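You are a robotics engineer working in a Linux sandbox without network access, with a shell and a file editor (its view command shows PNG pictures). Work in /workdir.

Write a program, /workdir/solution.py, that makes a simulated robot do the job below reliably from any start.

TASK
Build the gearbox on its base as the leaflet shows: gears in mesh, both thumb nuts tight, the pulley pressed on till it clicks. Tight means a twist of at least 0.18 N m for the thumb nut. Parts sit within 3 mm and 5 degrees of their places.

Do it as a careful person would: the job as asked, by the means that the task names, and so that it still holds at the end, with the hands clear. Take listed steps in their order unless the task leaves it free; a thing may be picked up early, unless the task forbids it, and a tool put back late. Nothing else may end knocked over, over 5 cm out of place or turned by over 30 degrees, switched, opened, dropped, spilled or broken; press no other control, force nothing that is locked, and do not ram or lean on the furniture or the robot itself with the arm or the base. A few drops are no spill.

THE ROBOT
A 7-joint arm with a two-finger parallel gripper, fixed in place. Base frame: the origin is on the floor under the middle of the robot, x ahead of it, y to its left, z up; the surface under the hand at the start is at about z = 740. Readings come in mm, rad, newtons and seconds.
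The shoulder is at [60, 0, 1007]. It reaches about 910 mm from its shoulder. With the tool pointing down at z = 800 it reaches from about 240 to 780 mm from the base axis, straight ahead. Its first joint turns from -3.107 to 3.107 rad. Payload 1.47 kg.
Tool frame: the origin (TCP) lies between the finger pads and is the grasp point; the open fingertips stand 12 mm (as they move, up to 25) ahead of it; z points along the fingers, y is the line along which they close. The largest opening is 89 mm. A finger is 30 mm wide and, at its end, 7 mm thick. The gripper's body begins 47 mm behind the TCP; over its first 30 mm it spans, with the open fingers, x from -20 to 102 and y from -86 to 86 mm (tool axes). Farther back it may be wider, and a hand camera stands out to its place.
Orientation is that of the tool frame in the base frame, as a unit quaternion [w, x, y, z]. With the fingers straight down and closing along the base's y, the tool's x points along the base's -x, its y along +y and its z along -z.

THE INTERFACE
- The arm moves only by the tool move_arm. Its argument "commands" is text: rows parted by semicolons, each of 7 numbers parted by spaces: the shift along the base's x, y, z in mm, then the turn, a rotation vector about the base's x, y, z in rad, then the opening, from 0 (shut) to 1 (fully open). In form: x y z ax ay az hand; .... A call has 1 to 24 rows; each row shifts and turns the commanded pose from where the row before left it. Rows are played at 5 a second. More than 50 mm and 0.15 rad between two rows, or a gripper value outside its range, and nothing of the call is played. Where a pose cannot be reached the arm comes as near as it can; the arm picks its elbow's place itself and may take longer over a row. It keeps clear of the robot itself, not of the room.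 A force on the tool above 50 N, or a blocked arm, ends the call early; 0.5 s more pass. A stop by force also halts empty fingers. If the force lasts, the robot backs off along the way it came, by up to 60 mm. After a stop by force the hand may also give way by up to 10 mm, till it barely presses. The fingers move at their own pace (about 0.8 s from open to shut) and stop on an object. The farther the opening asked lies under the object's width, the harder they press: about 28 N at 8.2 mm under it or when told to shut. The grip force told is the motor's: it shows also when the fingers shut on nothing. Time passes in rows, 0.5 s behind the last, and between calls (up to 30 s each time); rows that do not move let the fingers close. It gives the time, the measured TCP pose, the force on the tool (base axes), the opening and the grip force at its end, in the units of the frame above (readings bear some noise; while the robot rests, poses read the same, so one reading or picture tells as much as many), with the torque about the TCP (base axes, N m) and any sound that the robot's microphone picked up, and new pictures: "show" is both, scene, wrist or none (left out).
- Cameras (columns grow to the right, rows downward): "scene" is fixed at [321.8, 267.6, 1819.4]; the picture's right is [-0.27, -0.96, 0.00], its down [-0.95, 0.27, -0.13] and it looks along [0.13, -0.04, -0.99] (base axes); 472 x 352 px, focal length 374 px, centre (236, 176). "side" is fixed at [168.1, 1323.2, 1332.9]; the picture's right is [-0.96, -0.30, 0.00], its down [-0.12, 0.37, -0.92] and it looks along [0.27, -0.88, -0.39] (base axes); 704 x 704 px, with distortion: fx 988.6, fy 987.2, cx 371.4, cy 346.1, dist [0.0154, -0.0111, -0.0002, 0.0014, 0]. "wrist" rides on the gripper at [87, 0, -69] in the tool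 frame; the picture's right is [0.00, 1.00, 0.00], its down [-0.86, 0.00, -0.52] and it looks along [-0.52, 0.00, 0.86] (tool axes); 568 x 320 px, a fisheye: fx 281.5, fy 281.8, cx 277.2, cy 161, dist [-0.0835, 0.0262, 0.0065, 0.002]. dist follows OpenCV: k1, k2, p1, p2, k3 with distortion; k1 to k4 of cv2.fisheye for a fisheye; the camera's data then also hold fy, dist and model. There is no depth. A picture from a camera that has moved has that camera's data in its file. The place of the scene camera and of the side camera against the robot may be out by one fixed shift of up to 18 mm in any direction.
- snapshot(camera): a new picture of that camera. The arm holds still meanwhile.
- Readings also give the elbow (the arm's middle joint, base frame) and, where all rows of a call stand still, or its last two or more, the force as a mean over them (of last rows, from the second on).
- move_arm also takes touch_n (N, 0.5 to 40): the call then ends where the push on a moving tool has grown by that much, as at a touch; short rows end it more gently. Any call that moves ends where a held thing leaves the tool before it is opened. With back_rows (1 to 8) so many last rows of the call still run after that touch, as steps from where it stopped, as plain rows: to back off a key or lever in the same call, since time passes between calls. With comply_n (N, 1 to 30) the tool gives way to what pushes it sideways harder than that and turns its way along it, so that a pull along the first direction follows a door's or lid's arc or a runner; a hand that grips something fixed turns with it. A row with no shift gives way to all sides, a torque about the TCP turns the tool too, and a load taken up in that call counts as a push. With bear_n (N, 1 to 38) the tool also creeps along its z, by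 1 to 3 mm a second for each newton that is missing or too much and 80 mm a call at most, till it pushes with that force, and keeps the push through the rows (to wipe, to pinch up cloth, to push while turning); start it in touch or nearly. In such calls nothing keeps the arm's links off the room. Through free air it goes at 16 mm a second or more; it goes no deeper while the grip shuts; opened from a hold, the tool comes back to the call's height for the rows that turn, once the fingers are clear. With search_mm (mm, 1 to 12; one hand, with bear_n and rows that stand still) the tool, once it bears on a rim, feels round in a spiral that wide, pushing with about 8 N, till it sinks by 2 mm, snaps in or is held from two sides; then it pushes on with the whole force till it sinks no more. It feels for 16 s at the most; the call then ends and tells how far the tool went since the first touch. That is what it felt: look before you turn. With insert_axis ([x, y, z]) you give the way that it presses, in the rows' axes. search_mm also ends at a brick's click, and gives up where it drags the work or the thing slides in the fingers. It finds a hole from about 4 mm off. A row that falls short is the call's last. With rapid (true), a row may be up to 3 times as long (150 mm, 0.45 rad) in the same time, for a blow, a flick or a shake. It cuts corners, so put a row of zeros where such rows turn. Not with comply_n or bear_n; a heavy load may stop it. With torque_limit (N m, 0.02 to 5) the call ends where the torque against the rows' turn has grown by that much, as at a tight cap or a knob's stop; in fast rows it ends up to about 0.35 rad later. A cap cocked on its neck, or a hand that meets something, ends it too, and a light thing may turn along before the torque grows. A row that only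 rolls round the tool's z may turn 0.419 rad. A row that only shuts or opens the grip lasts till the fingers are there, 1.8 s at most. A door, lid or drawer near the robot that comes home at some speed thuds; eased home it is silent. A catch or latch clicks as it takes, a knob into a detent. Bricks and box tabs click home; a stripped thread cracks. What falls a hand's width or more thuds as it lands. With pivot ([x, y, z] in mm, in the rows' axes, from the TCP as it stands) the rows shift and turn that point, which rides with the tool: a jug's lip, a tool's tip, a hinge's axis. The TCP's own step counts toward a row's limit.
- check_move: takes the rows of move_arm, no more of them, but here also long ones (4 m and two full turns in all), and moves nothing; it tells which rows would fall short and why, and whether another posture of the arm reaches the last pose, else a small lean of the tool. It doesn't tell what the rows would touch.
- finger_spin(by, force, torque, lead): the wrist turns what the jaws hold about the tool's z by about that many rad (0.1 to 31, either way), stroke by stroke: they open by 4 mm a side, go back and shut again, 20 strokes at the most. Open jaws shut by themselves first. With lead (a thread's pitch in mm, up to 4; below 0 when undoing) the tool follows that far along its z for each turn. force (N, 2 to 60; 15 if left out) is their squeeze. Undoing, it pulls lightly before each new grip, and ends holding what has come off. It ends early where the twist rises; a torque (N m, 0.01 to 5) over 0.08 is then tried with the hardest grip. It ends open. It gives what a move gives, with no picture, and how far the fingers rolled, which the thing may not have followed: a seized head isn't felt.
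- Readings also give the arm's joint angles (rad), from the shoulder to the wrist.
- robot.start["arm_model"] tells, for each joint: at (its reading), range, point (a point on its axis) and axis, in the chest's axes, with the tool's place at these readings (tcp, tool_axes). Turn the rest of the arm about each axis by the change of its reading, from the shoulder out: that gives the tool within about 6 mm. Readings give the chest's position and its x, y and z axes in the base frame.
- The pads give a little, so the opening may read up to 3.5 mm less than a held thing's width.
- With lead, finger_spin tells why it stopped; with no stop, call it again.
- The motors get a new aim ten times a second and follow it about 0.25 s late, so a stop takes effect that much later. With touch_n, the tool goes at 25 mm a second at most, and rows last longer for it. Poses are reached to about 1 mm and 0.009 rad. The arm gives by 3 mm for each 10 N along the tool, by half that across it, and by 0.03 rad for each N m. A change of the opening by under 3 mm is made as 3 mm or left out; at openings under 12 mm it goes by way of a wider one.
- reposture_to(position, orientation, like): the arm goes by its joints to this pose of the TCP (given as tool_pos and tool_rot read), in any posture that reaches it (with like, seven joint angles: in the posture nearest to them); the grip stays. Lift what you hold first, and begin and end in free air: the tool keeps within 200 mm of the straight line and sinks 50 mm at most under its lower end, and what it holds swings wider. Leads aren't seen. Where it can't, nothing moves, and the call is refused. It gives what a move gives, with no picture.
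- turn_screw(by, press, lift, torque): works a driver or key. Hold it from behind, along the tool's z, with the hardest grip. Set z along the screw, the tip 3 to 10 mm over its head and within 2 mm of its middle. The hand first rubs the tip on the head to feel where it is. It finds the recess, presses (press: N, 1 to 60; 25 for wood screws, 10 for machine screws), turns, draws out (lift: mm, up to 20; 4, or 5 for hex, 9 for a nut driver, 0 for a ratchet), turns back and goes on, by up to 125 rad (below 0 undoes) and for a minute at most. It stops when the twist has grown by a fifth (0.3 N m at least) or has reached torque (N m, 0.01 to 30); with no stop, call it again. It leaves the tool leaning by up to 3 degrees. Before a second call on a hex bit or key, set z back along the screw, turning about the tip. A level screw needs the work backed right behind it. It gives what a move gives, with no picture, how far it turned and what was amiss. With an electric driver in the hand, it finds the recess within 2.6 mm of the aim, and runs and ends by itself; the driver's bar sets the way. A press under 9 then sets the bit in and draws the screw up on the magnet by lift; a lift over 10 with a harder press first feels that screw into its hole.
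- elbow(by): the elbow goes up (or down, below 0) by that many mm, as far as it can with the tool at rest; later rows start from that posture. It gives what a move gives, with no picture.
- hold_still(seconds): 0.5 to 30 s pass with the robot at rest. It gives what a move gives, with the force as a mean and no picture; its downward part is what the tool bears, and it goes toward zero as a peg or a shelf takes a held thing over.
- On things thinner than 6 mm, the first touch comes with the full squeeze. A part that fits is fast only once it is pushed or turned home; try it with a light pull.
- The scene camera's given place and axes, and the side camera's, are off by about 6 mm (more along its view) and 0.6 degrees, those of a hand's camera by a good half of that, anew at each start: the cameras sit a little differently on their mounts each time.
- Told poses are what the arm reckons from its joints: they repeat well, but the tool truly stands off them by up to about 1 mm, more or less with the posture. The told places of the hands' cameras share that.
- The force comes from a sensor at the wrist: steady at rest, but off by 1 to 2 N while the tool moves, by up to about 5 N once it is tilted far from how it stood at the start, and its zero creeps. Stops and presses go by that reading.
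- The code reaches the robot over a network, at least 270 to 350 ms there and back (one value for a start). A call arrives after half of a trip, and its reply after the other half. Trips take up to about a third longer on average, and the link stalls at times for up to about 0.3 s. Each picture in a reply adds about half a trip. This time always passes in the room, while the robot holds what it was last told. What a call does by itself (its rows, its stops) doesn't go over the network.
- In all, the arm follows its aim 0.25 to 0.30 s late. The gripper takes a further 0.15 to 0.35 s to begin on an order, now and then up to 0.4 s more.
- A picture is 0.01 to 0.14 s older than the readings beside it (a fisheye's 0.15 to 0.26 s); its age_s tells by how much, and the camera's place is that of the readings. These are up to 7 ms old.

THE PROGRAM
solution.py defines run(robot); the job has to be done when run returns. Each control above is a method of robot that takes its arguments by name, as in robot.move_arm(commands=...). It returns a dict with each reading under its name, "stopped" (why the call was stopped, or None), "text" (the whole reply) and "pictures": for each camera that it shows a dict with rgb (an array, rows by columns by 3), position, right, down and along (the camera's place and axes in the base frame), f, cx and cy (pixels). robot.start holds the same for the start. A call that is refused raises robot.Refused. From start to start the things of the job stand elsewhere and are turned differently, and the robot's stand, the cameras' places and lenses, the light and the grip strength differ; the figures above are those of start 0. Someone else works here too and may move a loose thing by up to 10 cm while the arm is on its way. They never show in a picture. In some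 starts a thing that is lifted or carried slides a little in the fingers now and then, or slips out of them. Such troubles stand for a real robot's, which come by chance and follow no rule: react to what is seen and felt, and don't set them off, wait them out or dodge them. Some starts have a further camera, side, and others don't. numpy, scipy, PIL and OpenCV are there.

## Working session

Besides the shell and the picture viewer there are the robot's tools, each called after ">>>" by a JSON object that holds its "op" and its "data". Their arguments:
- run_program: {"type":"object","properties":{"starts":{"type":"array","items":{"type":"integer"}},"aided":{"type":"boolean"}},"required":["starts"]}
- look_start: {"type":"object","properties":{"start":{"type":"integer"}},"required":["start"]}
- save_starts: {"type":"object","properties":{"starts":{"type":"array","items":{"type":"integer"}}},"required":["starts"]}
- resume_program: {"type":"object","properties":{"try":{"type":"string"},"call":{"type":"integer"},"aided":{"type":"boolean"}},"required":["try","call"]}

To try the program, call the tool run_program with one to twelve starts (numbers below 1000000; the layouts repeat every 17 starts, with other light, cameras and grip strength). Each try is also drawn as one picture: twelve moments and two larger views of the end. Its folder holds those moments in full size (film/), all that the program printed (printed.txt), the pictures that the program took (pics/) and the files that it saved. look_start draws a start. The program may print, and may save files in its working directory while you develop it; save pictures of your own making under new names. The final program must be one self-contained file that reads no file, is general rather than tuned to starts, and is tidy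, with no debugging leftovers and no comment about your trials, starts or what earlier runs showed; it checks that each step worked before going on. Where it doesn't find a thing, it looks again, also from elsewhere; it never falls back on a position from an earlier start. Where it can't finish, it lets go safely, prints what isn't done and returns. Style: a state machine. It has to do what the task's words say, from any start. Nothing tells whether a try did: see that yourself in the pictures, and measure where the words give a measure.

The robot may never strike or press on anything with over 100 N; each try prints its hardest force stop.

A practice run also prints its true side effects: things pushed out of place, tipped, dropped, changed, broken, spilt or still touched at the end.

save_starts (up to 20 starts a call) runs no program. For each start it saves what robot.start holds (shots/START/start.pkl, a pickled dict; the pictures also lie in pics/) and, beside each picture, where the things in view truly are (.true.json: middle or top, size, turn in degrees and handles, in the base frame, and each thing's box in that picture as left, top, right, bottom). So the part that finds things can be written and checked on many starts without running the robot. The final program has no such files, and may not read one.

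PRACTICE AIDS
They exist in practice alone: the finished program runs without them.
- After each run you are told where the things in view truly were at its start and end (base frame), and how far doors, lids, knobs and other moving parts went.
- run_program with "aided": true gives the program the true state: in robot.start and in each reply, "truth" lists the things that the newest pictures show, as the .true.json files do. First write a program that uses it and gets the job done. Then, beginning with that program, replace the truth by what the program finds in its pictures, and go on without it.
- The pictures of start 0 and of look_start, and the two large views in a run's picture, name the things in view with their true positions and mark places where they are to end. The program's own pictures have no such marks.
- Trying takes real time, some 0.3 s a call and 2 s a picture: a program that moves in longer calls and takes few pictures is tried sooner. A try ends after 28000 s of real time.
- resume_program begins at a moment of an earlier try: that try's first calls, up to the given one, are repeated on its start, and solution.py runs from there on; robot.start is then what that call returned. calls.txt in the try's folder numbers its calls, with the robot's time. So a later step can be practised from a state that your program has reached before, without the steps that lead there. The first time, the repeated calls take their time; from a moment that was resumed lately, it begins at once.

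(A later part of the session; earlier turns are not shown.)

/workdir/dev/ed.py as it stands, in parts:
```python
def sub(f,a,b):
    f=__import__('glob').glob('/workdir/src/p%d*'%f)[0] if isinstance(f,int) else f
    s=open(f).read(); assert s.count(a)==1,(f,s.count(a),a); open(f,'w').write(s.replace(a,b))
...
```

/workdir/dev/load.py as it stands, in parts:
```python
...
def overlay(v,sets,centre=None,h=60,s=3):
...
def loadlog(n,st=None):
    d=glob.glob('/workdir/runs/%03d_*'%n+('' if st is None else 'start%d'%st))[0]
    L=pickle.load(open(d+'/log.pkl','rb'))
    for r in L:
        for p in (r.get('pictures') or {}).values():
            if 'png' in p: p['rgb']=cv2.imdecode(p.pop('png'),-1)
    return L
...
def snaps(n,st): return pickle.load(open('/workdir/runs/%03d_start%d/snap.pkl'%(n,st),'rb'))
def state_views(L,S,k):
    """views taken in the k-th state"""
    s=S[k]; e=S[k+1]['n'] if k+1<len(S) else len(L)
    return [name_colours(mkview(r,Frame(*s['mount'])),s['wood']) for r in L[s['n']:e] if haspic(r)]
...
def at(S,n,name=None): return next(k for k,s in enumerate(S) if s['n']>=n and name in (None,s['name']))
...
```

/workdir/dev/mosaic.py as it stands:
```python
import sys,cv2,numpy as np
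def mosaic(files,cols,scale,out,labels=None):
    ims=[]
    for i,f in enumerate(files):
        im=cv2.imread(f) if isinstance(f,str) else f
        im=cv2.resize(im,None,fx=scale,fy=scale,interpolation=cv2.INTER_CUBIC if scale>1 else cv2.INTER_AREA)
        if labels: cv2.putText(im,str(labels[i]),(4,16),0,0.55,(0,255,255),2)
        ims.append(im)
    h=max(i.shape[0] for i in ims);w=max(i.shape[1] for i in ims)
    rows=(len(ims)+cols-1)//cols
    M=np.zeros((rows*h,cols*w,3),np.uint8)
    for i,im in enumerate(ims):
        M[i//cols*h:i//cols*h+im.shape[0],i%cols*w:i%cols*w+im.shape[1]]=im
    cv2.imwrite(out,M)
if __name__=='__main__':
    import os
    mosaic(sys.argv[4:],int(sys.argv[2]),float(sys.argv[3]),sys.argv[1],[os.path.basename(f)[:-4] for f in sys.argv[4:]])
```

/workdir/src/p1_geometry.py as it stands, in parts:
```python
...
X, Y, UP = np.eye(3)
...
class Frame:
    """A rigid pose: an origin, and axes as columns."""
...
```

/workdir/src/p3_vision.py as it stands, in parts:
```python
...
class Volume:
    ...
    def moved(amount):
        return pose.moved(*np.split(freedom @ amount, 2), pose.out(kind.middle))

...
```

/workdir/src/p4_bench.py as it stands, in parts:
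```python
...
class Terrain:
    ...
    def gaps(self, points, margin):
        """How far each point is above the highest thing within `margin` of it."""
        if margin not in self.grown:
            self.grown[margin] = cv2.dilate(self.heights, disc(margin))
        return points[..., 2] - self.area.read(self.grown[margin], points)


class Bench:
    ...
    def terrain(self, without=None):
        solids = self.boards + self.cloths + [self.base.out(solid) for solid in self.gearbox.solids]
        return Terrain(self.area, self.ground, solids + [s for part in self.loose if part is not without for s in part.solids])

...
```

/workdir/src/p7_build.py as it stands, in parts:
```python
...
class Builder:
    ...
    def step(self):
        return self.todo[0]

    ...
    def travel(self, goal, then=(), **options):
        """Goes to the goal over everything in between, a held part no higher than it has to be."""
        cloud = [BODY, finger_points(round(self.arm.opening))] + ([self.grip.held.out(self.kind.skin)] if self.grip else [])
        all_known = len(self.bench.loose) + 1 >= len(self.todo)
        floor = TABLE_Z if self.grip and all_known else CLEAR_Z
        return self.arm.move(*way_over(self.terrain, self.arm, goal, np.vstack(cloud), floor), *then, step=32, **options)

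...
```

```bash
cd /workdir && sed -n 1,300p src/p7_build.py
```

```text
# ---------------------------------------------------------------- the state machine

OVERVIEWS = ((470, 50), (450, -200), (430, 280))
CALIBRATION_POSES = ((0, -60, 100, 90, 35), (-10, -25, 95, 125, 0), (25, 10, 115, 65, -15), (-10, 0, 95, 0, 0),
                     (25, -10, 115, -65, -15), (-10, 25, 95, -115, 0), (0, 60, 100, -90, 35))  # from the base; heading, pitch
SURVEY_SHIFTS = ((0, 0, 0), (30, 35, 0), (-15, -35, 0))
CLEAR_Z = TABLE_Z + 108  # above every part
TIGHT, THREAD_PITCH = 0.18, 1.25
MAX_ATTEMPTS = MAX_HOPS = 14
HOPS = sorted((1.7 * vec(i + j / 2, 0.87 * j, 0) for i, j in grid(range(-6, 7), range(-6, 7))), key=lambda hop: norm(hop * (1, 2, 0)))


class State(Enum):
    CALIBRATE = auto()
    SURVEY = auto()
    SEARCH = auto()
    CHOOSE = auto()
    MEASURE = auto()
    APPROACH = auto()
    GRASP = auto()
    CARRY = auto()
    SET_DOWN = auto()
    ALIGN = auto()
    INSERT = auto()
    HOP = auto()
    MESH = auto()
    RELEASE = auto()
    VERIFY = auto()
    INSPECT = auto()
    SPIN = auto()
    TIGHTEN = auto()
    PRESS = auto()
    ADVANCE = auto()
    RECOVER = auto()
    FINISH = auto()
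    END = auto()


class Builder:
    """Each state is a method of the same name that does its work and names the next state."""

    def __init__(self, robot):
        self.robot, self.arm = robot, Arm(robot)
        self.todo, self.flaws = list(STEPS), []
        self.bench = self.terrain = self.wood = None
        self.plan = self.grip = self.place = self.last_seen = self.mate_phase = None
        self.views, self.snags = [], []
        self.attempts = self.surveys = self.regrips = self.hops = 0
        self.offset, self.turn, self.lift, self.tare = ORIGIN, 0.0, 0.0, ORIGIN
        self.felt_seated, self.spun = False, 0.0

    def run(self):
        state, troubles = State.CALIBRATE, 0
        while state is not State.END:
            try:
                state = getattr(self, state.name.lower())()
            except Dropped:
                state = State.RECOVER
            except (Bumped, self.robot.Refused):
                troubles += 1
                state = State.RECOVER if troubles < MAX_ATTEMPTS else State.FINISH
        undone = self.flaws + [f"{step.kind.name} not fitted" for step in self.todo]
        print("Not done: " + ", ".join(undone) if undone else "The gearbox is built.")

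    @property
    def step(self):
        return self.todo[0]

    @property
    def kinds_due(self):
        return [step.kind for step in self.todo]

    @property
    def kind(self):
        return self.plan.part.kind

    def seat_at(self, height):
        return self.bench.base @ Frame(vec(0, self.step.y, height))

    def retry(self, state):
        self.attempts += 1
        return state if self.attempts <= MAX_ATTEMPTS else State.FINISH

    # ------------------------------------------------------------ getting about and looking

    def travel(self, goal, then=(), **options):
        """Goes to the goal over everything in between, a held part no higher than it has to be."""
        cloud = [BODY, finger_points(round(self.arm.opening))] + ([self.grip.held.out(self.kind.skin)] if self.grip else [])
        all_known = len(self.bench.loose) + 1 >= len(self.todo)
        floor = TABLE_Z if self.grip and all_known else CLEAR_Z
        return self.arm.move(*way_over(self.terrain, self.arm, goal, np.vstack(cloud), floor), *then, step=32, **options)

    def untwist(self, leeway=0.0):
        """The elbow wanders as the arm goes about; it is brought back before a joint runs out."""
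        if self.arm.is_twisted(leeway):
            self.travel(Frame(vec(*OVERVIEWS[0], TABLE_Z + 220), tool_axes(0, 25 * DEG)))
            self.arm.straighten()

    def view(self):
        return name_colours(self.arm.view(), self.wood)

    def look_down(self, spots, heading=None):
        views = []
        for spot in spots:
            self.untwist(leeway=1.1)
            self.travel(viewpoint(self.terrain, spot, self.arm.heading if heading is None else heading), look=True)
            views.append(self.view())
        return views

    def back_off(self, look=False):
        """Rises straight up with the fingers as they are, and opens them once they are clear."""
        arm = self.arm
        arm.move(arm.aim.moved(UP * max(10, CLEAR_Z - arm.pose.out(finger_points(round(arm.opening)))[:, 2].min())), step=15)
        arm.move(grip=FULL_OPENING, look=look)

    def let_go(self, opening):
        self.grip = self.arm.load_width = None
        self.arm.move(grip=opening)

    def refit_base(self, views):
        """Follows the base, which is not fixed to the bench."""
        bench = self.bench
        near, far = (fit_pose(bench.gearbox, bench.base, views, SLIDING, blurs) for blurs in (FROM_NEAR, FROM_AFAR))
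        if max(near[1], far[1]) < SURE and (rough := find_base(views)):
            anew = fit_pose(bench.gearbox, Frame(vec(*rough.p[:2], bench.base.p[2]), rough.R), views, SLIDING, FROM_AFAR)
            far = anew if anew[1] > far[1] else far
        base, score = far if far[1] > 1.15 * near[1] else near
        if score > LIKELY:
            bench.base = base

    # ------------------------------------------------------------ finding things

    def calibrate(self):
        """Finds the base, then the camera's true seat on the hand, then the deck's height by touch."""
        arm = self.arm
        for x, y in OVERVIEWS:
            arm.move(Frame(vec(x, y, TABLE_Z + 280), tool_axes(0, 25 * DEG)), grip=FULL_OPENING)
            arm.straighten()
            arm.move(look=True)
            self.wood = wood_colour([arm.view()])
            base = find_base([self.view()])
            if base is None:
                continue
            views = []
            for *offset, heading, pitch in CALIBRATION_POSES:
                arm.move(Frame(base.p + offset, tool_axes(heading * DEG, pitch * DEG)), look=True)
                views.append(arm.view())
            base, mount, score = calibrate(views, base)
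            if score > 0.4:
                error = self.touch_deck(base)
                arm.mount = mount.moved(-UP * error)
                self.bench = Bench(Frame(base.p + UP * error, rot(UP * base.yaw)))
                self.terrain = self.bench.terrain()
                return State.SURVEY
        return State.FINISH

    def touch_deck(self, base):
        """How much higher the fingertips find the deck than the camera did."""
        arm = self.arm
        touch = Frame(base.p + UP * tip_reach(32), tool_axes(base.yaw - math.pi / 2))
        arm.move(touch.moved(UP * 80), touch.moved(UP * 5), grip=32)
        arm.move(touch.moved(UP * -4), step=0.6, touch_n=3)
        error = np.clip(arm.pose.p[2] - touch.p[2], -2, 2)
        self.back_off()
        return error

    def survey(self):
        """Looks over the whole bench, each time from somewhat different places and for fainter signs."""
        self.surveys += 1
        if self.surveys > len(SURVEY_SHIFTS):
            return State.FINISH
        rows = [(-115, y, 0) for y in range(-400, 401, 100)] + [(45, y, 0) for y in range(350, -351, -100)]
        views = self.look_down(self.bench.base.p + rows + SURVEY_SHIFTS[self.surveys - 1], math.pi / 2)
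        if not self.bench.boards:
            self.bench.chart(views)
        self.bench.take_stock(views, self.kinds_due, self.bench.base.p, 330, 560, LIKELY - 0.04 * (self.surveys - 1))
        self.terrain = self.bench.terrain()
        return State.CHOOSE

    def search(self):
        """Looks around the place where a part was last seen."""
        self.terrain = self.bench.terrain()
        views = self.look_down(self.last_seen + 80 * compass(np.arange(5) * 0.4 * math.pi + self.attempts))
        if self.bench.over_base(self.last_seen, 40):
            self.refit_base(views)
        self.bench.take_stock(views, self.kinds_due, self.last_seen, 150, 150, PROBABLE)
        self.terrain = self.bench.terrain()
        return State.SURVEY if self.kind in self.bench.missing(self.kinds_due) and self.surveys < len(SURVEY_SHIFTS) else State.CHOOSE

    # ------------------------------------------------------------ picking a part up

    def goals(self, part):
        """Where the part may go: to its seat if it is due, else to a spot on the bench."""
        step, seats = self.step, []
        if part.kind is step.kind:
            drop = max(0.5, min((step.mouth, *step.ledges)) - step.seat - 4.5)
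            seats = [Goal(way, 25 * DEG, cost=-3.0 * self.regrips, drop=drop, final=True) for way in both_ways(part.kind, self.seat_at(step.seat))]
        return seats + resting_goals(part.kind, self.bench.roomy_spots(self.terrain), self.terrain)

    def plan_for(self, part):
        return plan_transfer(part, self.goals(part), self.bench.terrain(without=part), self.snags)

    def best_plan(self):
        """The handiest of the parts that lie on the gearbox, else of those that are due, else of their neighbours."""
        bench = self.bench
        strays = [part for part in bench.loose if bench.over_base(part.skin, 5)]
        for wanted in filter(None, (strays, [part for part in bench.loose if part.kind is self.step.kind])):
            neighbours = sorted((part for part in bench.loose if part not in wanted), key=lambda part: norm(part.skin - wanted[0].centre).min())
            for parts in [wanted] + [[part] for part in neighbours[:3] if norm(part.skin - wanted[0].centre).min() < 80]:
                plans = list(filter(None, (self.plan_for(part) for part in parts if not bench.is_covered(part))))
                if plans:
                    return min(plans, key=lambda plan: plan.cost - 2 * plan.part.score)
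        return None

    def choose(self):
        self.terrain = self.bench.terrain()
        self.untwist()
        plan = self.best_plan()
        if plan is None:
            return State.SURVEY
        self.plan = plan
        if self.step.mate or self.attempts:
            self.look_at_gearbox()
        return self.retry(State.MEASURE)

    def look_at_gearbox(self):
        """Notes where the base stands and how the teeth stand that the next gear has to mesh with."""
        mates = [part for part in self.bench.built if part.kind is self.step.mate]
        views = self.look_down((mates[0].pose if mates else self.bench.base).out([(-12, 0, 0), (12, 0, 0)]))
        self.refit_base(views)
        for mate in (part for part in self.bench.built if part.kind is self.step.mate):
            self.mate_phase = tooth_phase([band for band in mate.kind.bands if band.teeth][-1], mate.pose, views)

    def measure(self):
        """Looks at the part from above: it may have been moved."""
        part, heading = self.plan.part, heading_of(self.plan.pick.tool)
        self.last_seen = part.centre
        self.views = self.look_down(part.centre + 45 * compass(heading + vec(-1, 1) * math.pi / 2), heading)
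        if part.pose.tilt > 0.01:
            self.views += self.look_down([part.centre + 85 * compass(heading)], heading)
        self.bench.loose.remove(part)
        self.bench.hide_lookalikes(self.views, [part.kind])
        part = find_again(part, self.views)
        if part is None:
            return State.SEARCH
        if self.is_seated(part):
            return self.after_seating(part)
        self.bench.loose.append(part)
        plan = self.plan_for(part)
        self.plan = plan or self.plan
        return State.APPROACH if plan else State.CHOOSE

    def approach(self):
        """Comes close, ready to grip, and measures the part once more."""
        part, pick = self.plan.part, self.plan.pick
        self.terrain = self.bench.terrain()
        hover = pick.tool.moved(-pick.tool.axis * (tip_reach(pick.opening) + 14 - pick.tool.into(part.skin)[:, 2].min()))
        hover = hover.moved(UP * max(0, -headroom(self.terrain, hover.p, hover.R, pick.opening, 1)))
        self.travel(hover.moved(UP * max(0, CLEAR_Z + 35 - hover.p[2])), [hover], grip=pick.opening, look=True)
        view = self.view()
        view.hide([solid for other in self.bench.in_front_of(part, view) for solid in other.solids], grow=2)
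        closer = best_of(refine(part.kind, part.pose, self.views + [view], blurs) for blurs in (FROM_NEAR, FROM_AFAR))
        if closer.score < 0.7 * part.score or norm(closer.centre - part.centre) > 4:
            self.snags.append(pick.tool)
            self.back_off()
            return self.retry(State.MEASURE)
        shift = Frame(closer.centre, swing(part.pose.axis, closer.pose.axis * np.sign(closer.pose.axis @ part.pose.axis)))
        pick.tool = (closer.pose @ part.pose.inverse() if part.kind is PLATE else shift @ Frame(-part.centre)) @ pick.tool
        return State.GRASP

    def grasp(self):
        arm, plan = self.arm, self.plan
        tool, self.tare = plan.pick.tool, arm.force
        self.bench.loose.remove(plan.part)
        lined_up = tool.moved(tool.axis * tool.into(arm.aim.p)[2])
        if not arm.move(lined_up, tool.moved(-tool.axis * 4), tool.moved(-tool.axis * 2), tool, touch_n=4):
            arm.move(tool, step=1, touch_n=3)
        if norm(arm.pose.p - tool.p) < 2.5:
            arm.move(grip=0)
            held = plan.grip.held.moved(arm.pose.into(tool.p) * (1, 0, 1))
            if abs(arm.opening - plan.grip.width) < 2.5 and self.lift_free(Grip(held, plan.grip.width)):
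                return State.CARRY
            self.let_go(plan.pick.opening)
        self.snags.append(tool)
        self.back_off()
        return State.SEARCH

    def lift_free(self, grip):
        """Lifts the gripped part a little; one that holds fast is put back."""
        arm = self.arm
        start, raised = arm.aim, arm.aim.moved(UP * 16)
        self.grip, self.hops, arm.load_width = grip, 0, arm.opening
        self.terrain = self.bench.terrain()
        for pull in (7, 9):
            arrived = arm.move(raised, step=8, touch_n=pull)
            if arm.force[2] < self.tare[2] - 5.5:
                arm.move(start, step=4)
                return False
```

```bash
cd /workdir && sed -n 300,580p src/p7_build.py
```

```text
                return False
            if arrived:
                break
        return True

    def carry(self):
        """Brings the part over its seat or, if the grip does not allow that, over a free spot."""
        self.place = best_place(self.kind, self.grip, self.goals(self.plan.part), self.terrain)
        if self.place is None:
            return State.RECOVER
        load, final = (self.place.tool @ self.grip.held).out(self.kind.skin), self.place.goal.final
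        height = max(-self.terrain.gaps(load, 1).min(), final * (self.step.mouth - self.step.seat))
        self.travel(self.place.tool.moved(UP * (height + 12)), look=final)
        return State.ALIGN if final else State.SET_DOWN

    def set_down(self):
        arm, place = self.arm, self.place
        arm.move(place.tool.moved(UP * -4), step=1.5, touch_n=3)
        pose = arm.pose @ self.grip.held
        self.let_go(place.opening + 4)
        self.back_off()
        self.bench.loose.append(Part(self.kind, pose, LIKELY))
        self.regrips += 1
        return State.CHOOSE

    # ------------------------------------------------------------ putting it in

    def align(self):
        """Looks whether the part has slid down in the fingers, and where the base now stands."""
        view, kind = self.view(), self.kind
        expected, sag = view.tool @ self.grip.held, -unit(UP + view.tool.R @ self.plan.pick.tool.R[2])
        fits = [fit_part(kind, expected.moved(slide * sag), [view], freedoms([5 * sag, view.tool.R[:, 1]])) for slide in (0, 3, 6, 9)]
        seen = best_of(fits) if best_of(fits).score > max(0.3, 1.25 * fits[0].score) else fits[0]
        slide = (seen.centre - expected.out(kind.middle)) @ sag
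        if slide > 1.5:
            self.grip.held = view.tool.inverse() @ expected.moved(slide * sag)
        self.offset, self.turn, self.lift, self.tare = ORIGIN, 0.0, 0.0, self.arm.force
        if self.step.mate:
            phase = tooth_phase(kind.bands[0], seen.pose, [view]) + wrap(heading_of(self.place.tool) - heading_of(view.tool))
            towards, teeth = self.bench.base.yaw - math.pi / 2, kind.bands[0].teeth
            self.turn = wrap(math.pi - 12 * (self.mate_phase - towards) - teeth * (phase - towards - math.pi)) / teeth
        view.hide(seen.solids, grow=4)
        self.refit_base([view])
        if kind is PLATE:
            self.turn = wrap(self.bench.base.yaw - (self.place.tool @ self.grip.held).yaw, math.pi)
        return State.INSERT

    def tool_at(self, height):
        """The tool pose that has the part upright over its seat, with its foot at this height."""
        load = self.place.tool @ self.grip.held
        upright = swing(load.axis, self.place.goal.pose.axis) @ load.R
        middle = self.seat_at(height).out(self.kind.middle) + self.offset
        return Frame(middle, rot(UP * self.turn) @ upright) @ Frame(-self.kind.middle) @ self.grip.held.inverse()

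    def height(self):
        return self.arm.pose.p[2] - self.tool_at(0).p[2]

    def lower(self, goal, push):
        """Lifts the part if it has caught, then lowers it till it is stopped, slowly wherever it may catch."""
        heights, catches = [self.height() + self.lift] * 2, vec(self.step.mouth, self.step.seat, *self.step.ledges)
        while heights[-1] > goal:
            heights.append(max(goal, heights[-1] - np.clip(abs(catches - heights[-1]).min() - 2, 0.7, 40)))
        self.arm.move(self.arm.aim.moved(UP * self.lift), *map(self.tool_at, heights), touch_n=push)
        self.lift = 0.0
        return heights[0] - self.height()

    def insert(self):
        """Lowers the part onto its seat, giving way to what pushes it sideways."""
        step = self.step
        goal = step.seat + self.place.drop
        for push in (3, 4, 5, 7, 9):
            progress = self.lower(goal - 0.3, push)
            height, sideways = self.height(), (self.arm.force - self.tare) * (1, 1, 0)
            self.felt_seated = height < goal + 1.5
            if self.felt_seated:
                return State.RELEASE
            if any(abs(height - ledge) < 1.5 for ledge in step.ledges):
                return State.MESH
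            if norm(sideways) < 1 and progress < 0.5 and (height > step.mouth - 1 or push > 4):
                break
            self.offset = self.offset + 0.15 * sideways
        if height < min((step.mouth, *step.ledges)) - 2 and height < max(goal + 5, step.mouth - 10):
            return State.RELEASE
        return State.MESH if step.ledges and height < step.mouth - 10 else State.HOP

    def hop(self):
        """The part has met a rim: tries again a little to the side."""
        self.hops += 1
        self.offset, self.lift = rot(UP * self.arm.heading) @ HOPS[self.hops], 3.0
        return State.INSERT if self.hops <= MAX_HOPS else State.RECOVER

    def mesh(self):
        """Turns a gear on: pressed lightly on the hexagon till its flats drop in, or lifted off the other gear's teeth."""
        self.hops += 1
        height, pitch = self.height(), 2 * math.pi / self.kind.bands[0].teeth
        if self.kind is OUTPUT_GEAR and self.hops % 4:
            first = self.turn + pitch * round(2.5 - self.turn / pitch)
            poses = [self.tool_at(height + 3)]
            for self.turn, rise in [(first, 3)] + [(first - pitch * n / 4, -0.9) for n in range(21)]:
                poses.append(self.tool_at(height + rise))
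            self.arm.move(*poses)
        else:
            self.turn, self.lift = self.turn + 0.38 * pitch * (1 if self.turn < 2 * pitch else -9.5), 1.2
        return State.INSERT if self.hops <= MAX_HOPS else State.RECOVER

    def release(self):
        self.let_go(self.place.opening)
        self.back_off(look=self.felt_seated)
        return State.VERIFY if self.felt_seated else State.INSPECT

    def fits_over_seat(self, views):
        step = self.step
        return [fit_part(step.kind, self.seat_at(height), views, RISING) for height in np.arange(step.home, step.mouth + 3, 3)]

    def verify(self):
        """Looks whether a part that was felt going in does sit at its seat."""
        fits = self.fits_over_seat([self.view()])
        seated, best = best_of(filter(self.is_seated, fits)), best_of(fits)
        if seated and seated.score > FAINT and (seated.score > 0.8 * best.score or norm(seated.centre - best.centre) < 2.5):
            return self.after_seating(seated)
        return State.INSPECT

    def inspect(self):
        """Looks at the seat from three sides; a part that is cocked or caught higher up counts as loose again."""
        bench, seat = self.bench, self.seat_at(self.step.seat)
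        self.terrain, self.last_seen = bench.terrain(), seat.p
        views = self.look_down(seat.out(70 * compass(vec(60, 180, 300) * DEG)))
        self.refit_base(views)
        part = self.part_over_seat(views)
        if self.is_seated(part) and part.score > (FAINT if self.felt_seated else LIKELY):
            return self.after_seating(part)
        if part.score < PROBABLE:
            return State.SEARCH
        bench.loose.append(part)
        return State.CHOOSE

    def part_over_seat(self, views):
        """The best account of what is at the seat; a shaft has to show beyond its bearing, whose rings look like a collar."""
        kind, fits = self.step.kind, self.fits_over_seat(views)
        guess = best_of(fits).pose
        fits += [refine(kind, guess.moved(UP * rise, 5 * DEG * lean), views, FROM_AFAR) for rise in (0, 7) for lean in (ORIGIN, X, -X, Y, -Y)]
        caught = None if kind is PLATE else fit_any_way(kind, guess.out(kind.heart), views, guess.p[2] - vec(0, 5))
        seated, best = best_of(filter(self.is_seated, fits)), best_of(fits + [caught])
        part = seated if seated and seated.score > 0.82 * best.score else best
        if kind.is_shaft:
            for view in views:
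                view.hide([self.seat_at(self.step.mouth).out(circle(BEARING.radius, 0)[0])], grow=1)
            part.score = fit_part(kind, part.pose, views, RISING).score
        return part

    def is_seated(self, part):
        x, y, z = self.seat_at(0).into(part.pose.p)
        return part.kind is self.step.kind and part.pose.tilt < 0.15 and math.hypot(x, y) < 3 and self.step.home - 3 < z < self.step.seat + 2.5

    def after_seating(self, part):
        if part.kind is NUT:
            return State.TIGHTEN if self.spun and self.bench.base.into(part.pose.p)[2] < self.step.home + 2.5 else State.SPIN
        return State.PRESS if part.kind is PULLEY and not self.has_clicked() else State.ADVANCE

    # ------------------------------------------------------------ driving it home

    def over_seat(self, tips, opening):
        """The tool straight down over this step's seat, with the fingertips at this height."""
        return Frame(self.seat_at(tips + tip_reach(opening)).p, tool_axes(self.bench.base.yaw + math.pi / 2))

    def reach_nut(self, sinking=0.0):
        """Puts the open fingers around the nut, so high that they still pass over the bearing beside it after sinking that far."""
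        around = self.over_seat(self.step.home + 8.5 + sinking, 28)
        if norm(self.arm.pose.p - around.p) > 10 or self.arm.opening > 40:
            self.travel(around.moved(UP * 25), grip=36)
        return self.arm.move(around, step=4, touch_n=5) or self.arm.move(around, step=1, touch_n=5)

    def spin(self):
        """Runs the nut down its thread; one that has bound too early is cocked and is run back first."""
        arm = self.arm
        if self.spun and self.reach_nut():
            arm.adopt(self.robot.finger_spin(by=-min(self.spun + math.pi, 31), force=28))
            arm.move(grip=36)
        self.spun = 0.0
        while self.spun < 20 * math.pi and self.reach_nut(2 * THREAD_PITCH):
            arm.adopt(self.robot.finger_spin(by=4 * math.pi, force=25, torque=0.25, lead=THREAD_PITCH))
            self.spun += max(arm.reply["fingers rolled"], 1.0)
            if arm.reply["stopped"]:
                break
        self.back_off(look=True)
        return self.retry(State.VERIFY)

    def tighten(self):
        """Twists the nut with the hardest grip till the fingers slip, and reads the twist that it has taken."""
        arm, twists, self.spun = self.arm, [0.0, 0.0], 0.0
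        while len(twists) < 30 and twists[-2] < TIGHT + 0.015 and self.reach_nut():
            zero = arm.twist
            arm.move(grip=0)
            for angle in [90] + [4] * 9:
                arm.move(arm.aim.moved(turn=UP * -angle * DEG))
                twists = sorted(twists + [arm.twist - zero])
                if twists[-2] > TIGHT + 0.03:
                    break
            arm.move(grip=36)
        self.back_off()
        if twists[-2] < TIGHT and self.attempts < 6:
            return self.retry(State.VERIFY)
        if twists[-2] < TIGHT:
            self.flaws.append(f"thumb nut twisted with {twists[-2]:.2f} N m only")
        return State.ADVANCE

    def press(self):
        """Presses the pulley down with the fingertips on both sides of the shaft till it clicks."""
        arm = self.arm
        on_top = self.over_seat(self.step.seat + PULLEY.height, 14)
        self.travel(on_top.moved(UP * 15), grip=14)
        arm.move(on_top.moved(UP * -1), step=1.5, touch_n=3)
        for push in (14, 20, 26, 32, 38):
            if not self.has_clicked():
                arm.move(rest=8, bear_n=push)
        arm.resync()
        self.back_off(look=True)
        return self.retry(State.VERIFY)

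    def has_clicked(self):
        return any("snap" in sound or "click" in sound for sound in self.arm.sounds)

    def advance(self):
        step = self.todo.pop(0)
        self.bench.gearbox.parts.append(Part(step.kind, Frame(vec(0, step.y, step.home))))
        self.attempts = self.surveys = self.regrips = 0
        self.snags, self.spun, self.arm.sounds = [], 0.0, []
        return State.CHOOSE if self.todo else State.FINISH

    # ------------------------------------------------------------ trouble and the end

    def recover(self):
        """Gets the hand empty and clear; a part that it still holds is laid on the bench."""
        arm, grip = self.arm, self.grip
        if self.plan is None:
            arm.move(arm.aim.moved(UP * max(1, TABLE_Z + 250 - arm.aim.p[2])))
            arm.straighten()
            return State.CALIBRATE
        if grip and arm.opening > arm.load_width - 3:
            self.place = best_place(self.kind, grip, [goal for goal in self.goals(self.plan.part) if not goal.final], self.terrain)
            self.place = self.place or self.plan.pick
            self.snags.append(self.plan.pick.tool)
            self.untwist(leeway=1.1)
            self.travel(self.place.tool.moved(UP * 20))
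            return State.SET_DOWN
        self.last_seen, self.felt_seated = (arm.pose @ grip.held).out(self.kind.middle) if grip else arm.pose.p, False
        if grip:
            self.lower_if_caught()
        at_seat = self.kind is self.step.kind and norm((self.last_seen - self.seat_at(0).p)[:2]) < 10
        self.let_go(min(arm.opening + 8, FULL_OPENING))
        self.back_off()
        return State.INSPECT if at_seat else State.SEARCH

    def lower_if_caught(self):
        """A part that has slipped may still hang in the fingers by a thinner section; it is lowered till it touches."""
        arm = self.arm
        arm.load_width = None
        arm.move(grip=0)
        if arm.opening > 4:
            room = headroom(self.terrain, arm.aim.p, arm.aim.R, round(arm.opening) + 8, 2)
            arm.move(arm.aim.moved(UP * -max(room, 0)), step=4, touch_n=4)

    def finish(self):
        with contextlib.suppress(Bumped, self.robot.Refused):
            self.let_go(min(self.arm.opening + 8, FULL_OPENING))
            self.arm.move(self.arm.aim.moved(UP * 80))
        return State.END


def run(robot):
    Builder(robot).run()
```

```bash
cd /workdir && cat dev/load.py dev/det2.py dev/drops.py dev/ed.py dev/drop0.py; ls dev; ls runs | tail -5
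```

```text
import sys,glob,pickle,time,json
sys.path.insert(0,'/workdir/dev')
from mosaic import mosaic
exec(compile(''.join(open(f).read() for f in sorted(glob.glob('/workdir/src/p*.py'))),'SRC','exec'))
np.set_printoptions(precision=2,suppress=True,linewidth=200)
def mkview(r,mount=NOMINAL_MOUNT):
    p=r['pictures']['wrist']
    C=Rotation.from_matrix(np.array([p['right'],p['down'],p['along']]).T).as_matrix()
    return View(p,Frame(vec(*r['tool_pos']),C@NOMINAL_MOUNT.R.T),r['opening'],mount)
def overlay(v,sets,centre=None,h=60,s=3):
    im=np.clip(v.image,0,255).astype(np.uint8)[...,::-1].copy()
    if centre is None: o=np.zeros(2); 
    else:
        c=np.round(v.project(vec(*centre))).astype(int); c=np.clip(c,-100,700);o=c-h
        im=cv2.copyMakeBorder(im,400,600,400,400,cv2.BORDER_CONSTANT)[o[1]+400:o[1]+400+2*h,o[0]+400:o[0]+400+2*h]
    im=cv2.resize(im,None,fx=s,fy=s,interpolation=cv2.INTER_CUBIC)
    for k,P in enumerate(sets):
        if len(P):
            for q in (v.project(P)-o+.5)*s-.5:
                if abs(q).max()<5000: cv2.circle(im,(int(round(q[0])),int(round(q[1]))),1 if s>2 else 0,[(0,255,0),(255,0,255),(255,255,0)][k%3],-1)
    return im
def loadlog(n,st=None):
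    d=glob.glob('/workdir/runs/%03d_*'%n+('' if st is None else 'start%d'%st))[0]
    L=pickle.load(open(d+'/log.pkl','rb'))
    for r in L:
        for p in (r.get('pictures') or {}).values():
            if 'png' in p: p['rgb']=cv2.imdecode(p.pop('png'),-1)
    return L
def haspic(r): return 'wrist' in (r.get('pictures') or {})

SURVEYS=[(4,17),(4,18),(4,19)]+[(5,s) for s in (3,4,5,7,8,9,10,11,12,33)]
def truth(st):
    seen={}
    for c in ['scene','wrist','side']:
        for t in json.load(open(f'/workdir/shots/{st%17}/pics/000_{c}.true.json'))['things']: seen[(t['name'],tuple(t['centre']))]=t
    return list(seen.values())
def survey(st):
    n=dict((s,n) for n,s in SURVEYS)[st];c=pickle.load(open('/workdir/dev/cal.pkl','rb'))[st]
    return Frame(*c[:2]),[mkview(r,Frame(*c[2:])) for r in loadlog(n,st) if r['tag']=='survey' and haspic(r)]
BYNAME={k.name:k for k in (BEARING,PINION,PLAIN_SHAFT,HEX_SHAFT,WIDE_SPACER,NARROW_SPACER,DOUBLE_GEAR,OUTPUT_GEAR,STANDOFF,NUT,PULLEY,PLATE)}
def ortho(V,c,z,hx,hy,s=1):
    P=grid(np.arange(-hx,hx,1/s)+c[0],np.arange(-hy,hy,1/s)+c[1],[z]).reshape(int(2*hx*s),int(2*hy*s),3)
    out=np.zeros(P.shape,np.float32);best=np.full(P.shape[:2],1e9)
    for v in V:
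        d=norm((P-v.camera.p)[...,:2]);k=v.sees(P)&(d<best);out[k]=v.sample(v.project(P))[k];best[k]=d[k]
    return np.clip(out,0,255).astype(np.uint8)[...,::-1].copy()
def snaps(n,st): return pickle.load(open('/workdir/runs/%03d_start%d/snap.pkl'%(n,st),'rb'))
def state_views(L,S,k):
    """views taken in the k-th state"""
    s=S[k]; e=S[k+1]['n'] if k+1<len(S) else len(L)
    return [name_colours(mkview(r,Frame(*s['mount'])),s['wood']) for r in L[s['n']:e] if haspic(r)]
def bench_at(L,S,k):
    s=S[k]; b=Bench(Frame(*S[1]['base'])); b.chart(state_views(L,S,1)); b.base=Frame(*s['base'])
    b.loose=[Part(BYNAME[n],Frame(p,R)) for n,p,R in s['loose']]
    b.gearbox.parts=[Part(t.kind,Frame(vec(0,t.y,t.home))) for t in STEPS[:s['step']]]
    return b
def at(S,n,name=None): return next(k for k,s in enumerate(S) if s['n']>=n and name in (None,s['name']))
def all_runs(least=17):
    import os,re
    out=[]
    for d in sorted(glob.glob('/workdir/runs/0*_start*')):
        n,st=map(int,re.findall(r'(\d+)_start(\d+)',d)[0])
        if n>=least and os.path.exists(d+'/snap.pkl'): out.append((n,st))
    return out
def first_survey(n,st):
    """(base, coloured views) of a run's first survey, cached"""
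    import os
    f='/workdir/dev/cache/s%d_%d.pkl'%(n,st)
    if not os.path.exists(f):
        os.makedirs('/workdir/dev/cache',exist_ok=True)
        L=loadlog(n,st);S=snaps(n,st);k=at(S,0,'survey');s=S[k]
        pickle.dump((s['base'],s['mount'],s['wood'],[r for r in L[s['n']:S[k+1]['n']] if haspic(r)]),open(f,'wb'))
    b,m,w,R=pickle.load(open(f,'rb'))
    return Frame(*b),[name_colours(mkview(r,Frame(*m)),w) for r in R]
# replay SEARCH states against the truth: det2.py least_run | run/start ...
from load import *
from multiprocessing import Pool
import copy
def job(a):
    n,st=a;cv2.setNumThreads(1);S=snaps(n,st)
    ks=[k for k,s in enumerate(S[:-1]) if s['name']=='search']
    if not ks: return ''
    L=loadlog(n,st);B=bench_at(L,S,ks[0]);o=''
    for k in ks[:12]:
        s=S[k];V=state_views(L,S,k)
        if len(V)<5: continue
        B.base=Frame(*s['base']);B.loose=[Part(BYNAME[n],Frame(p,R),0.6) for n,p,R in s['loose']];old=list(B.loose)
        B.gearbox.parts=[Part(t.kind,Frame(vec(0,t.y,t.home))) for t in STEPS[:s['step']]]
        due=[t.kind for t in STEPS[s['step']:]];c=np.mean([v.camera.p for v in V],0)
        B.take_stock(V,due,c,150,150,PROBABLE)
        T=[t for r in L[s['n']:S[k+1]['n']] for t in r.get('truth') or []];w=[]
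        for p in B.loose:
            if p in old: continue
            m=sorted([x for x in T if x['name']==p.kind.name],key=lambda x:norm(p.centre-x['centre']))
            e=norm(p.centre-m[0]['centre']) if m else 0
            w.append(f'{p.kind.name[:6]}:{p.score:.2f}'+(f" ERR{e:.0f} @{np.round(p.centre-B.base.p)} T{p.pose.tilt/DEG:.0f} true{np.round(m[0]['centre']-B.base.p)}T{m[0]['tilt']}" if e>4 else ''))
        for kind in B.missing(due):
            m=[x for x in T if x['name']==kind.name and not any(norm(p.centre-x['centre'])<5 for p in B.loose+B.built)]
            w.append(f'MISS {kind.name[:6]}'+(f" {np.round(m[0]['centre']-B.base.p)}T{m[0]['tilt']}" if m else ''))
        o+=f" #{s['n']} "+','.join(w)
    return f'{n}/{st}'+o+'\n'
if __name__=='__main__':
    A=[tuple(map(int,a.split('/'))) for a in sys.argv[1:] if '/' in a] or all_runs(int(sys.argv[1]))
    for r in Pool(2).imap(job,A): print(r,end='',flush=True)


import random as _random
_carry, _dropped, _rng = Builder.carry, set(), _random.Random()
DROP_SHARE, DROP_STEPS = 0.6, range(19)


def _drop_carry(b):
    n = len(STEPS) - len(b.todo)
    if not _dropped:
        _rng.seed(repr(b.bench.base.p))
    if n not in _dropped and n in DROP_STEPS and (_rng.random() < DROP_SHARE or len(DROP_STEPS) < 5):
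        def move_arm(commands, **kw):
            del b.robot.move_arm
            rows = [r.split() for r in commands.split(";")]
            rows += [["0"] * 7] * 2
            k = _rng.randrange(0, len(rows) - 2)
            for r in rows[k:]:
                r[6] = f"{(b.arm.opening + 3.5) / 88.8:.3f}"
            b.robot.move_arm(commands="; ".join(" ".join(r) for r in rows[:min(24, k + 3)]))
            return dict(b.robot.move_arm(commands="0 0 0 0 0 0 0"), stopped="INJECTED: the held thing left the tool")
        b.robot.move_arm = move_arm
    _dropped.add(n)
    return _carry(b)


Builder.carry = _drop_carry
Builder.spin = lambda b: State.ADVANCE
def sub(f,a,b):
    f=__import__('glob').glob('/workdir/src/p%d*'%f)[0] if isinstance(f,int) else f
    s=open(f).read(); assert s.count(a)==1,(f,s.count(a),a); open(f,'w').write(s.replace(a,b))
def between(f,a,b,new):
    f=__import__('glob').glob('/workdir/src/p%d*'%f)[0]
    s=open(f).read(); assert s.count(a)==1,(f,s.count(a),a); i=s.index(a); j=s.index(b,i+1) if b else len(s); open(f,'w').write(s[:i]+new+s[j:])
# random dropped poses of all kinds on recorded benches: transfers till the seat
from lie4 import *
def job(a):
    n,st,stepno,seed=a;rng=np.random.default_rng([st,stepno,seed]);cv2.setNumThreads(1)
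    try: B=bench_for(n,st,stepno)
    except StopIteration: return ''
    kind=STEPS[stepno].kind;old=next((p for p in B.loose if p.kind is kind),None)
    if old is None: return ''
    B.loose.remove(old);t=B.terrain()
    while True:
        spot=B.base.p+(old.centre-B.base.p)*rng.random()+rng.normal(0,35,3);spot[2]=t.area.read(t.heights,spot)
        tilt=kind.lying_tilt if is_slender(kind) or (rng.random()<.45 and kind.radius<20) else math.pi*(rng.random()<.6 and not kind.either_way)
        part=Part(kind,resting_pose(kind,spot,tilt,rng.random()*6.283))
        if spot[2]<753 and t.gaps(part.skin,0).min()>-0.1: break
    way=np.cross(UP,part.pose.axis) if tilt%math.pi else compass(rng.random()*6.283)
    for _ in range(int(rng.random()*(70 if tilt%math.pi else 20))):
        nxt=Part(kind,part.pose.moved(way))
        if t.gaps(nxt.skin,0).min()<-0.1 or t.area.read(t.heights,nxt.centre)<spot[2]-1: break
        part=nxt
    o=f'{st}/{stepno} {kind.name[:6]} base{B.base.p[0]:.0f} at{(part.centre-B.base.p).round()} T{tilt/DEG:.0f} f{bearing_of(-part.pose.axis)/DEG:.0f}:';t0=time.time()
    b=builder(B,stepno)
    for k in range(5):
        B.loose.append(part);b.terrain=B.terrain();p=b.plan_for(part);B.loose.remove(part)
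        if p is None:
            o+=' NONE';h=b.terrain.heights;i,j=np.round(part.centre[:2]-B.area.corner).astype(int)
            cv2.imwrite(f'/workdir/view/n{st}_{stepno}.png',cv2.applyColorMap(np.clip((h[i-80:i+80,j-80:j+80]-740)*5,0,255).astype(np.uint8),cv2.COLORMAP_JET));break
        b.terrain=B.terrain();pl=best_place(kind,p.grip,b.goals(part),b.terrain)
        if pl is None: o+=' NOPLACE';break
        o+=f' [c{p.cost:.0f} w{p.grip.width:.0f} {pit(p.pick.tool):.0f},{pit(pl.tool):.0f} T{pl.goal.pose.tilt/DEG:.0f}]'
        if pl.goal.final: break
        b.regrips+=1
        g=pl.goal.pose;part=Part(kind,g)
        if kind.either_way and g.tilt>1.7: g=upended(kind,g)
        if abs(g.tilt-75*DEG)<.01: part=Part(kind,resting_pose(kind,vec(*part.centre[:2],740),math.pi/2,bearing_of(g.axis)))
        if g.tilt<.6: part=Part(kind,Frame(vec(*part.centre[:2],740)))
    else: o+=' LOOP'
    return o+f' {time.time()-t0:.0f}s\n'
if __name__=='__main__':
    runs=[r for r in all_runs(24) if r[0]<27];seed=int(sys.argv[1])
    J=[(n,st,k,seed) for n,st in runs for k in (2,3,4,5,6,7,8,9,11,15,17,18) if len(sys.argv)<3 or f'{st}/{k}' in sys.argv]
    for r in Pool(2).imap(job,J): print(r,end='',flush=True)
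base.py
build.sh
cache
cal.pkl
cal0.py
cal1.py
cam0.py
chart0.py
det0.py
det1.py
det2.py
drop0.py
drops.py
e.py
e1.py
ed.py
exp1.py
exp2.py
exp3.py
exp4.py
exp5.py
exp6.py
explib.py
j7.py
lie0.py
lie1.py
lie2.py
lie3.py
lie4.py
load.py
meas.py
mosaic.py
mount16.pkl
names.py
odd.py
plan0.py
shafts.py
show.py
spy.py
st.pkl
start0.pkl
t1.py
t2.py
t3.py
t4.py
t5.py
t6.py
tr.py
trace.py
029_start188
029_start189
029_start190
029_start192
029_start193
```

```bash
cd /workdir/dev && export OMP_NUM_THREADS=1 OPENBLAS_NUM_THREADS=1 && cat > e1.py <<'E'
from ed import *
sub(7,"height = max(-self.terrain.gaps(load, 1).min(), final * (self.step.mouth - self.step.seat))","height = max(-self.terrain.gaps(load, 1).min(), self.step.mouth - self.step.seat if final else self.place.drop)")
sub(7,"self.travel(self.place.tool.moved(UP * 20))","self.travel(self.place.tool.moved(UP * (self.place.drop + 20)))")
E
python3 e1.py; cat > t1.py <<'E'
from load import *
ims=[]
for n,st,c in ((29,187,208),(29,188,340)):
    L=loadlog(n,st);S=snaps(n,st);k=at(S,c,'search');V=state_views(L,S,k);b=Frame(*S[k]['base'])
    ims+=[overlay(v,[],b.p,h=140,s=1.5) for v in V[:4]]
cv2.imwrite('/workdir/view/a.png',np.vstack([np.hstack(ims[:4]),np.hstack(ims[4:])]))
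E
python3 t1.py
```

```text
(no output)
```

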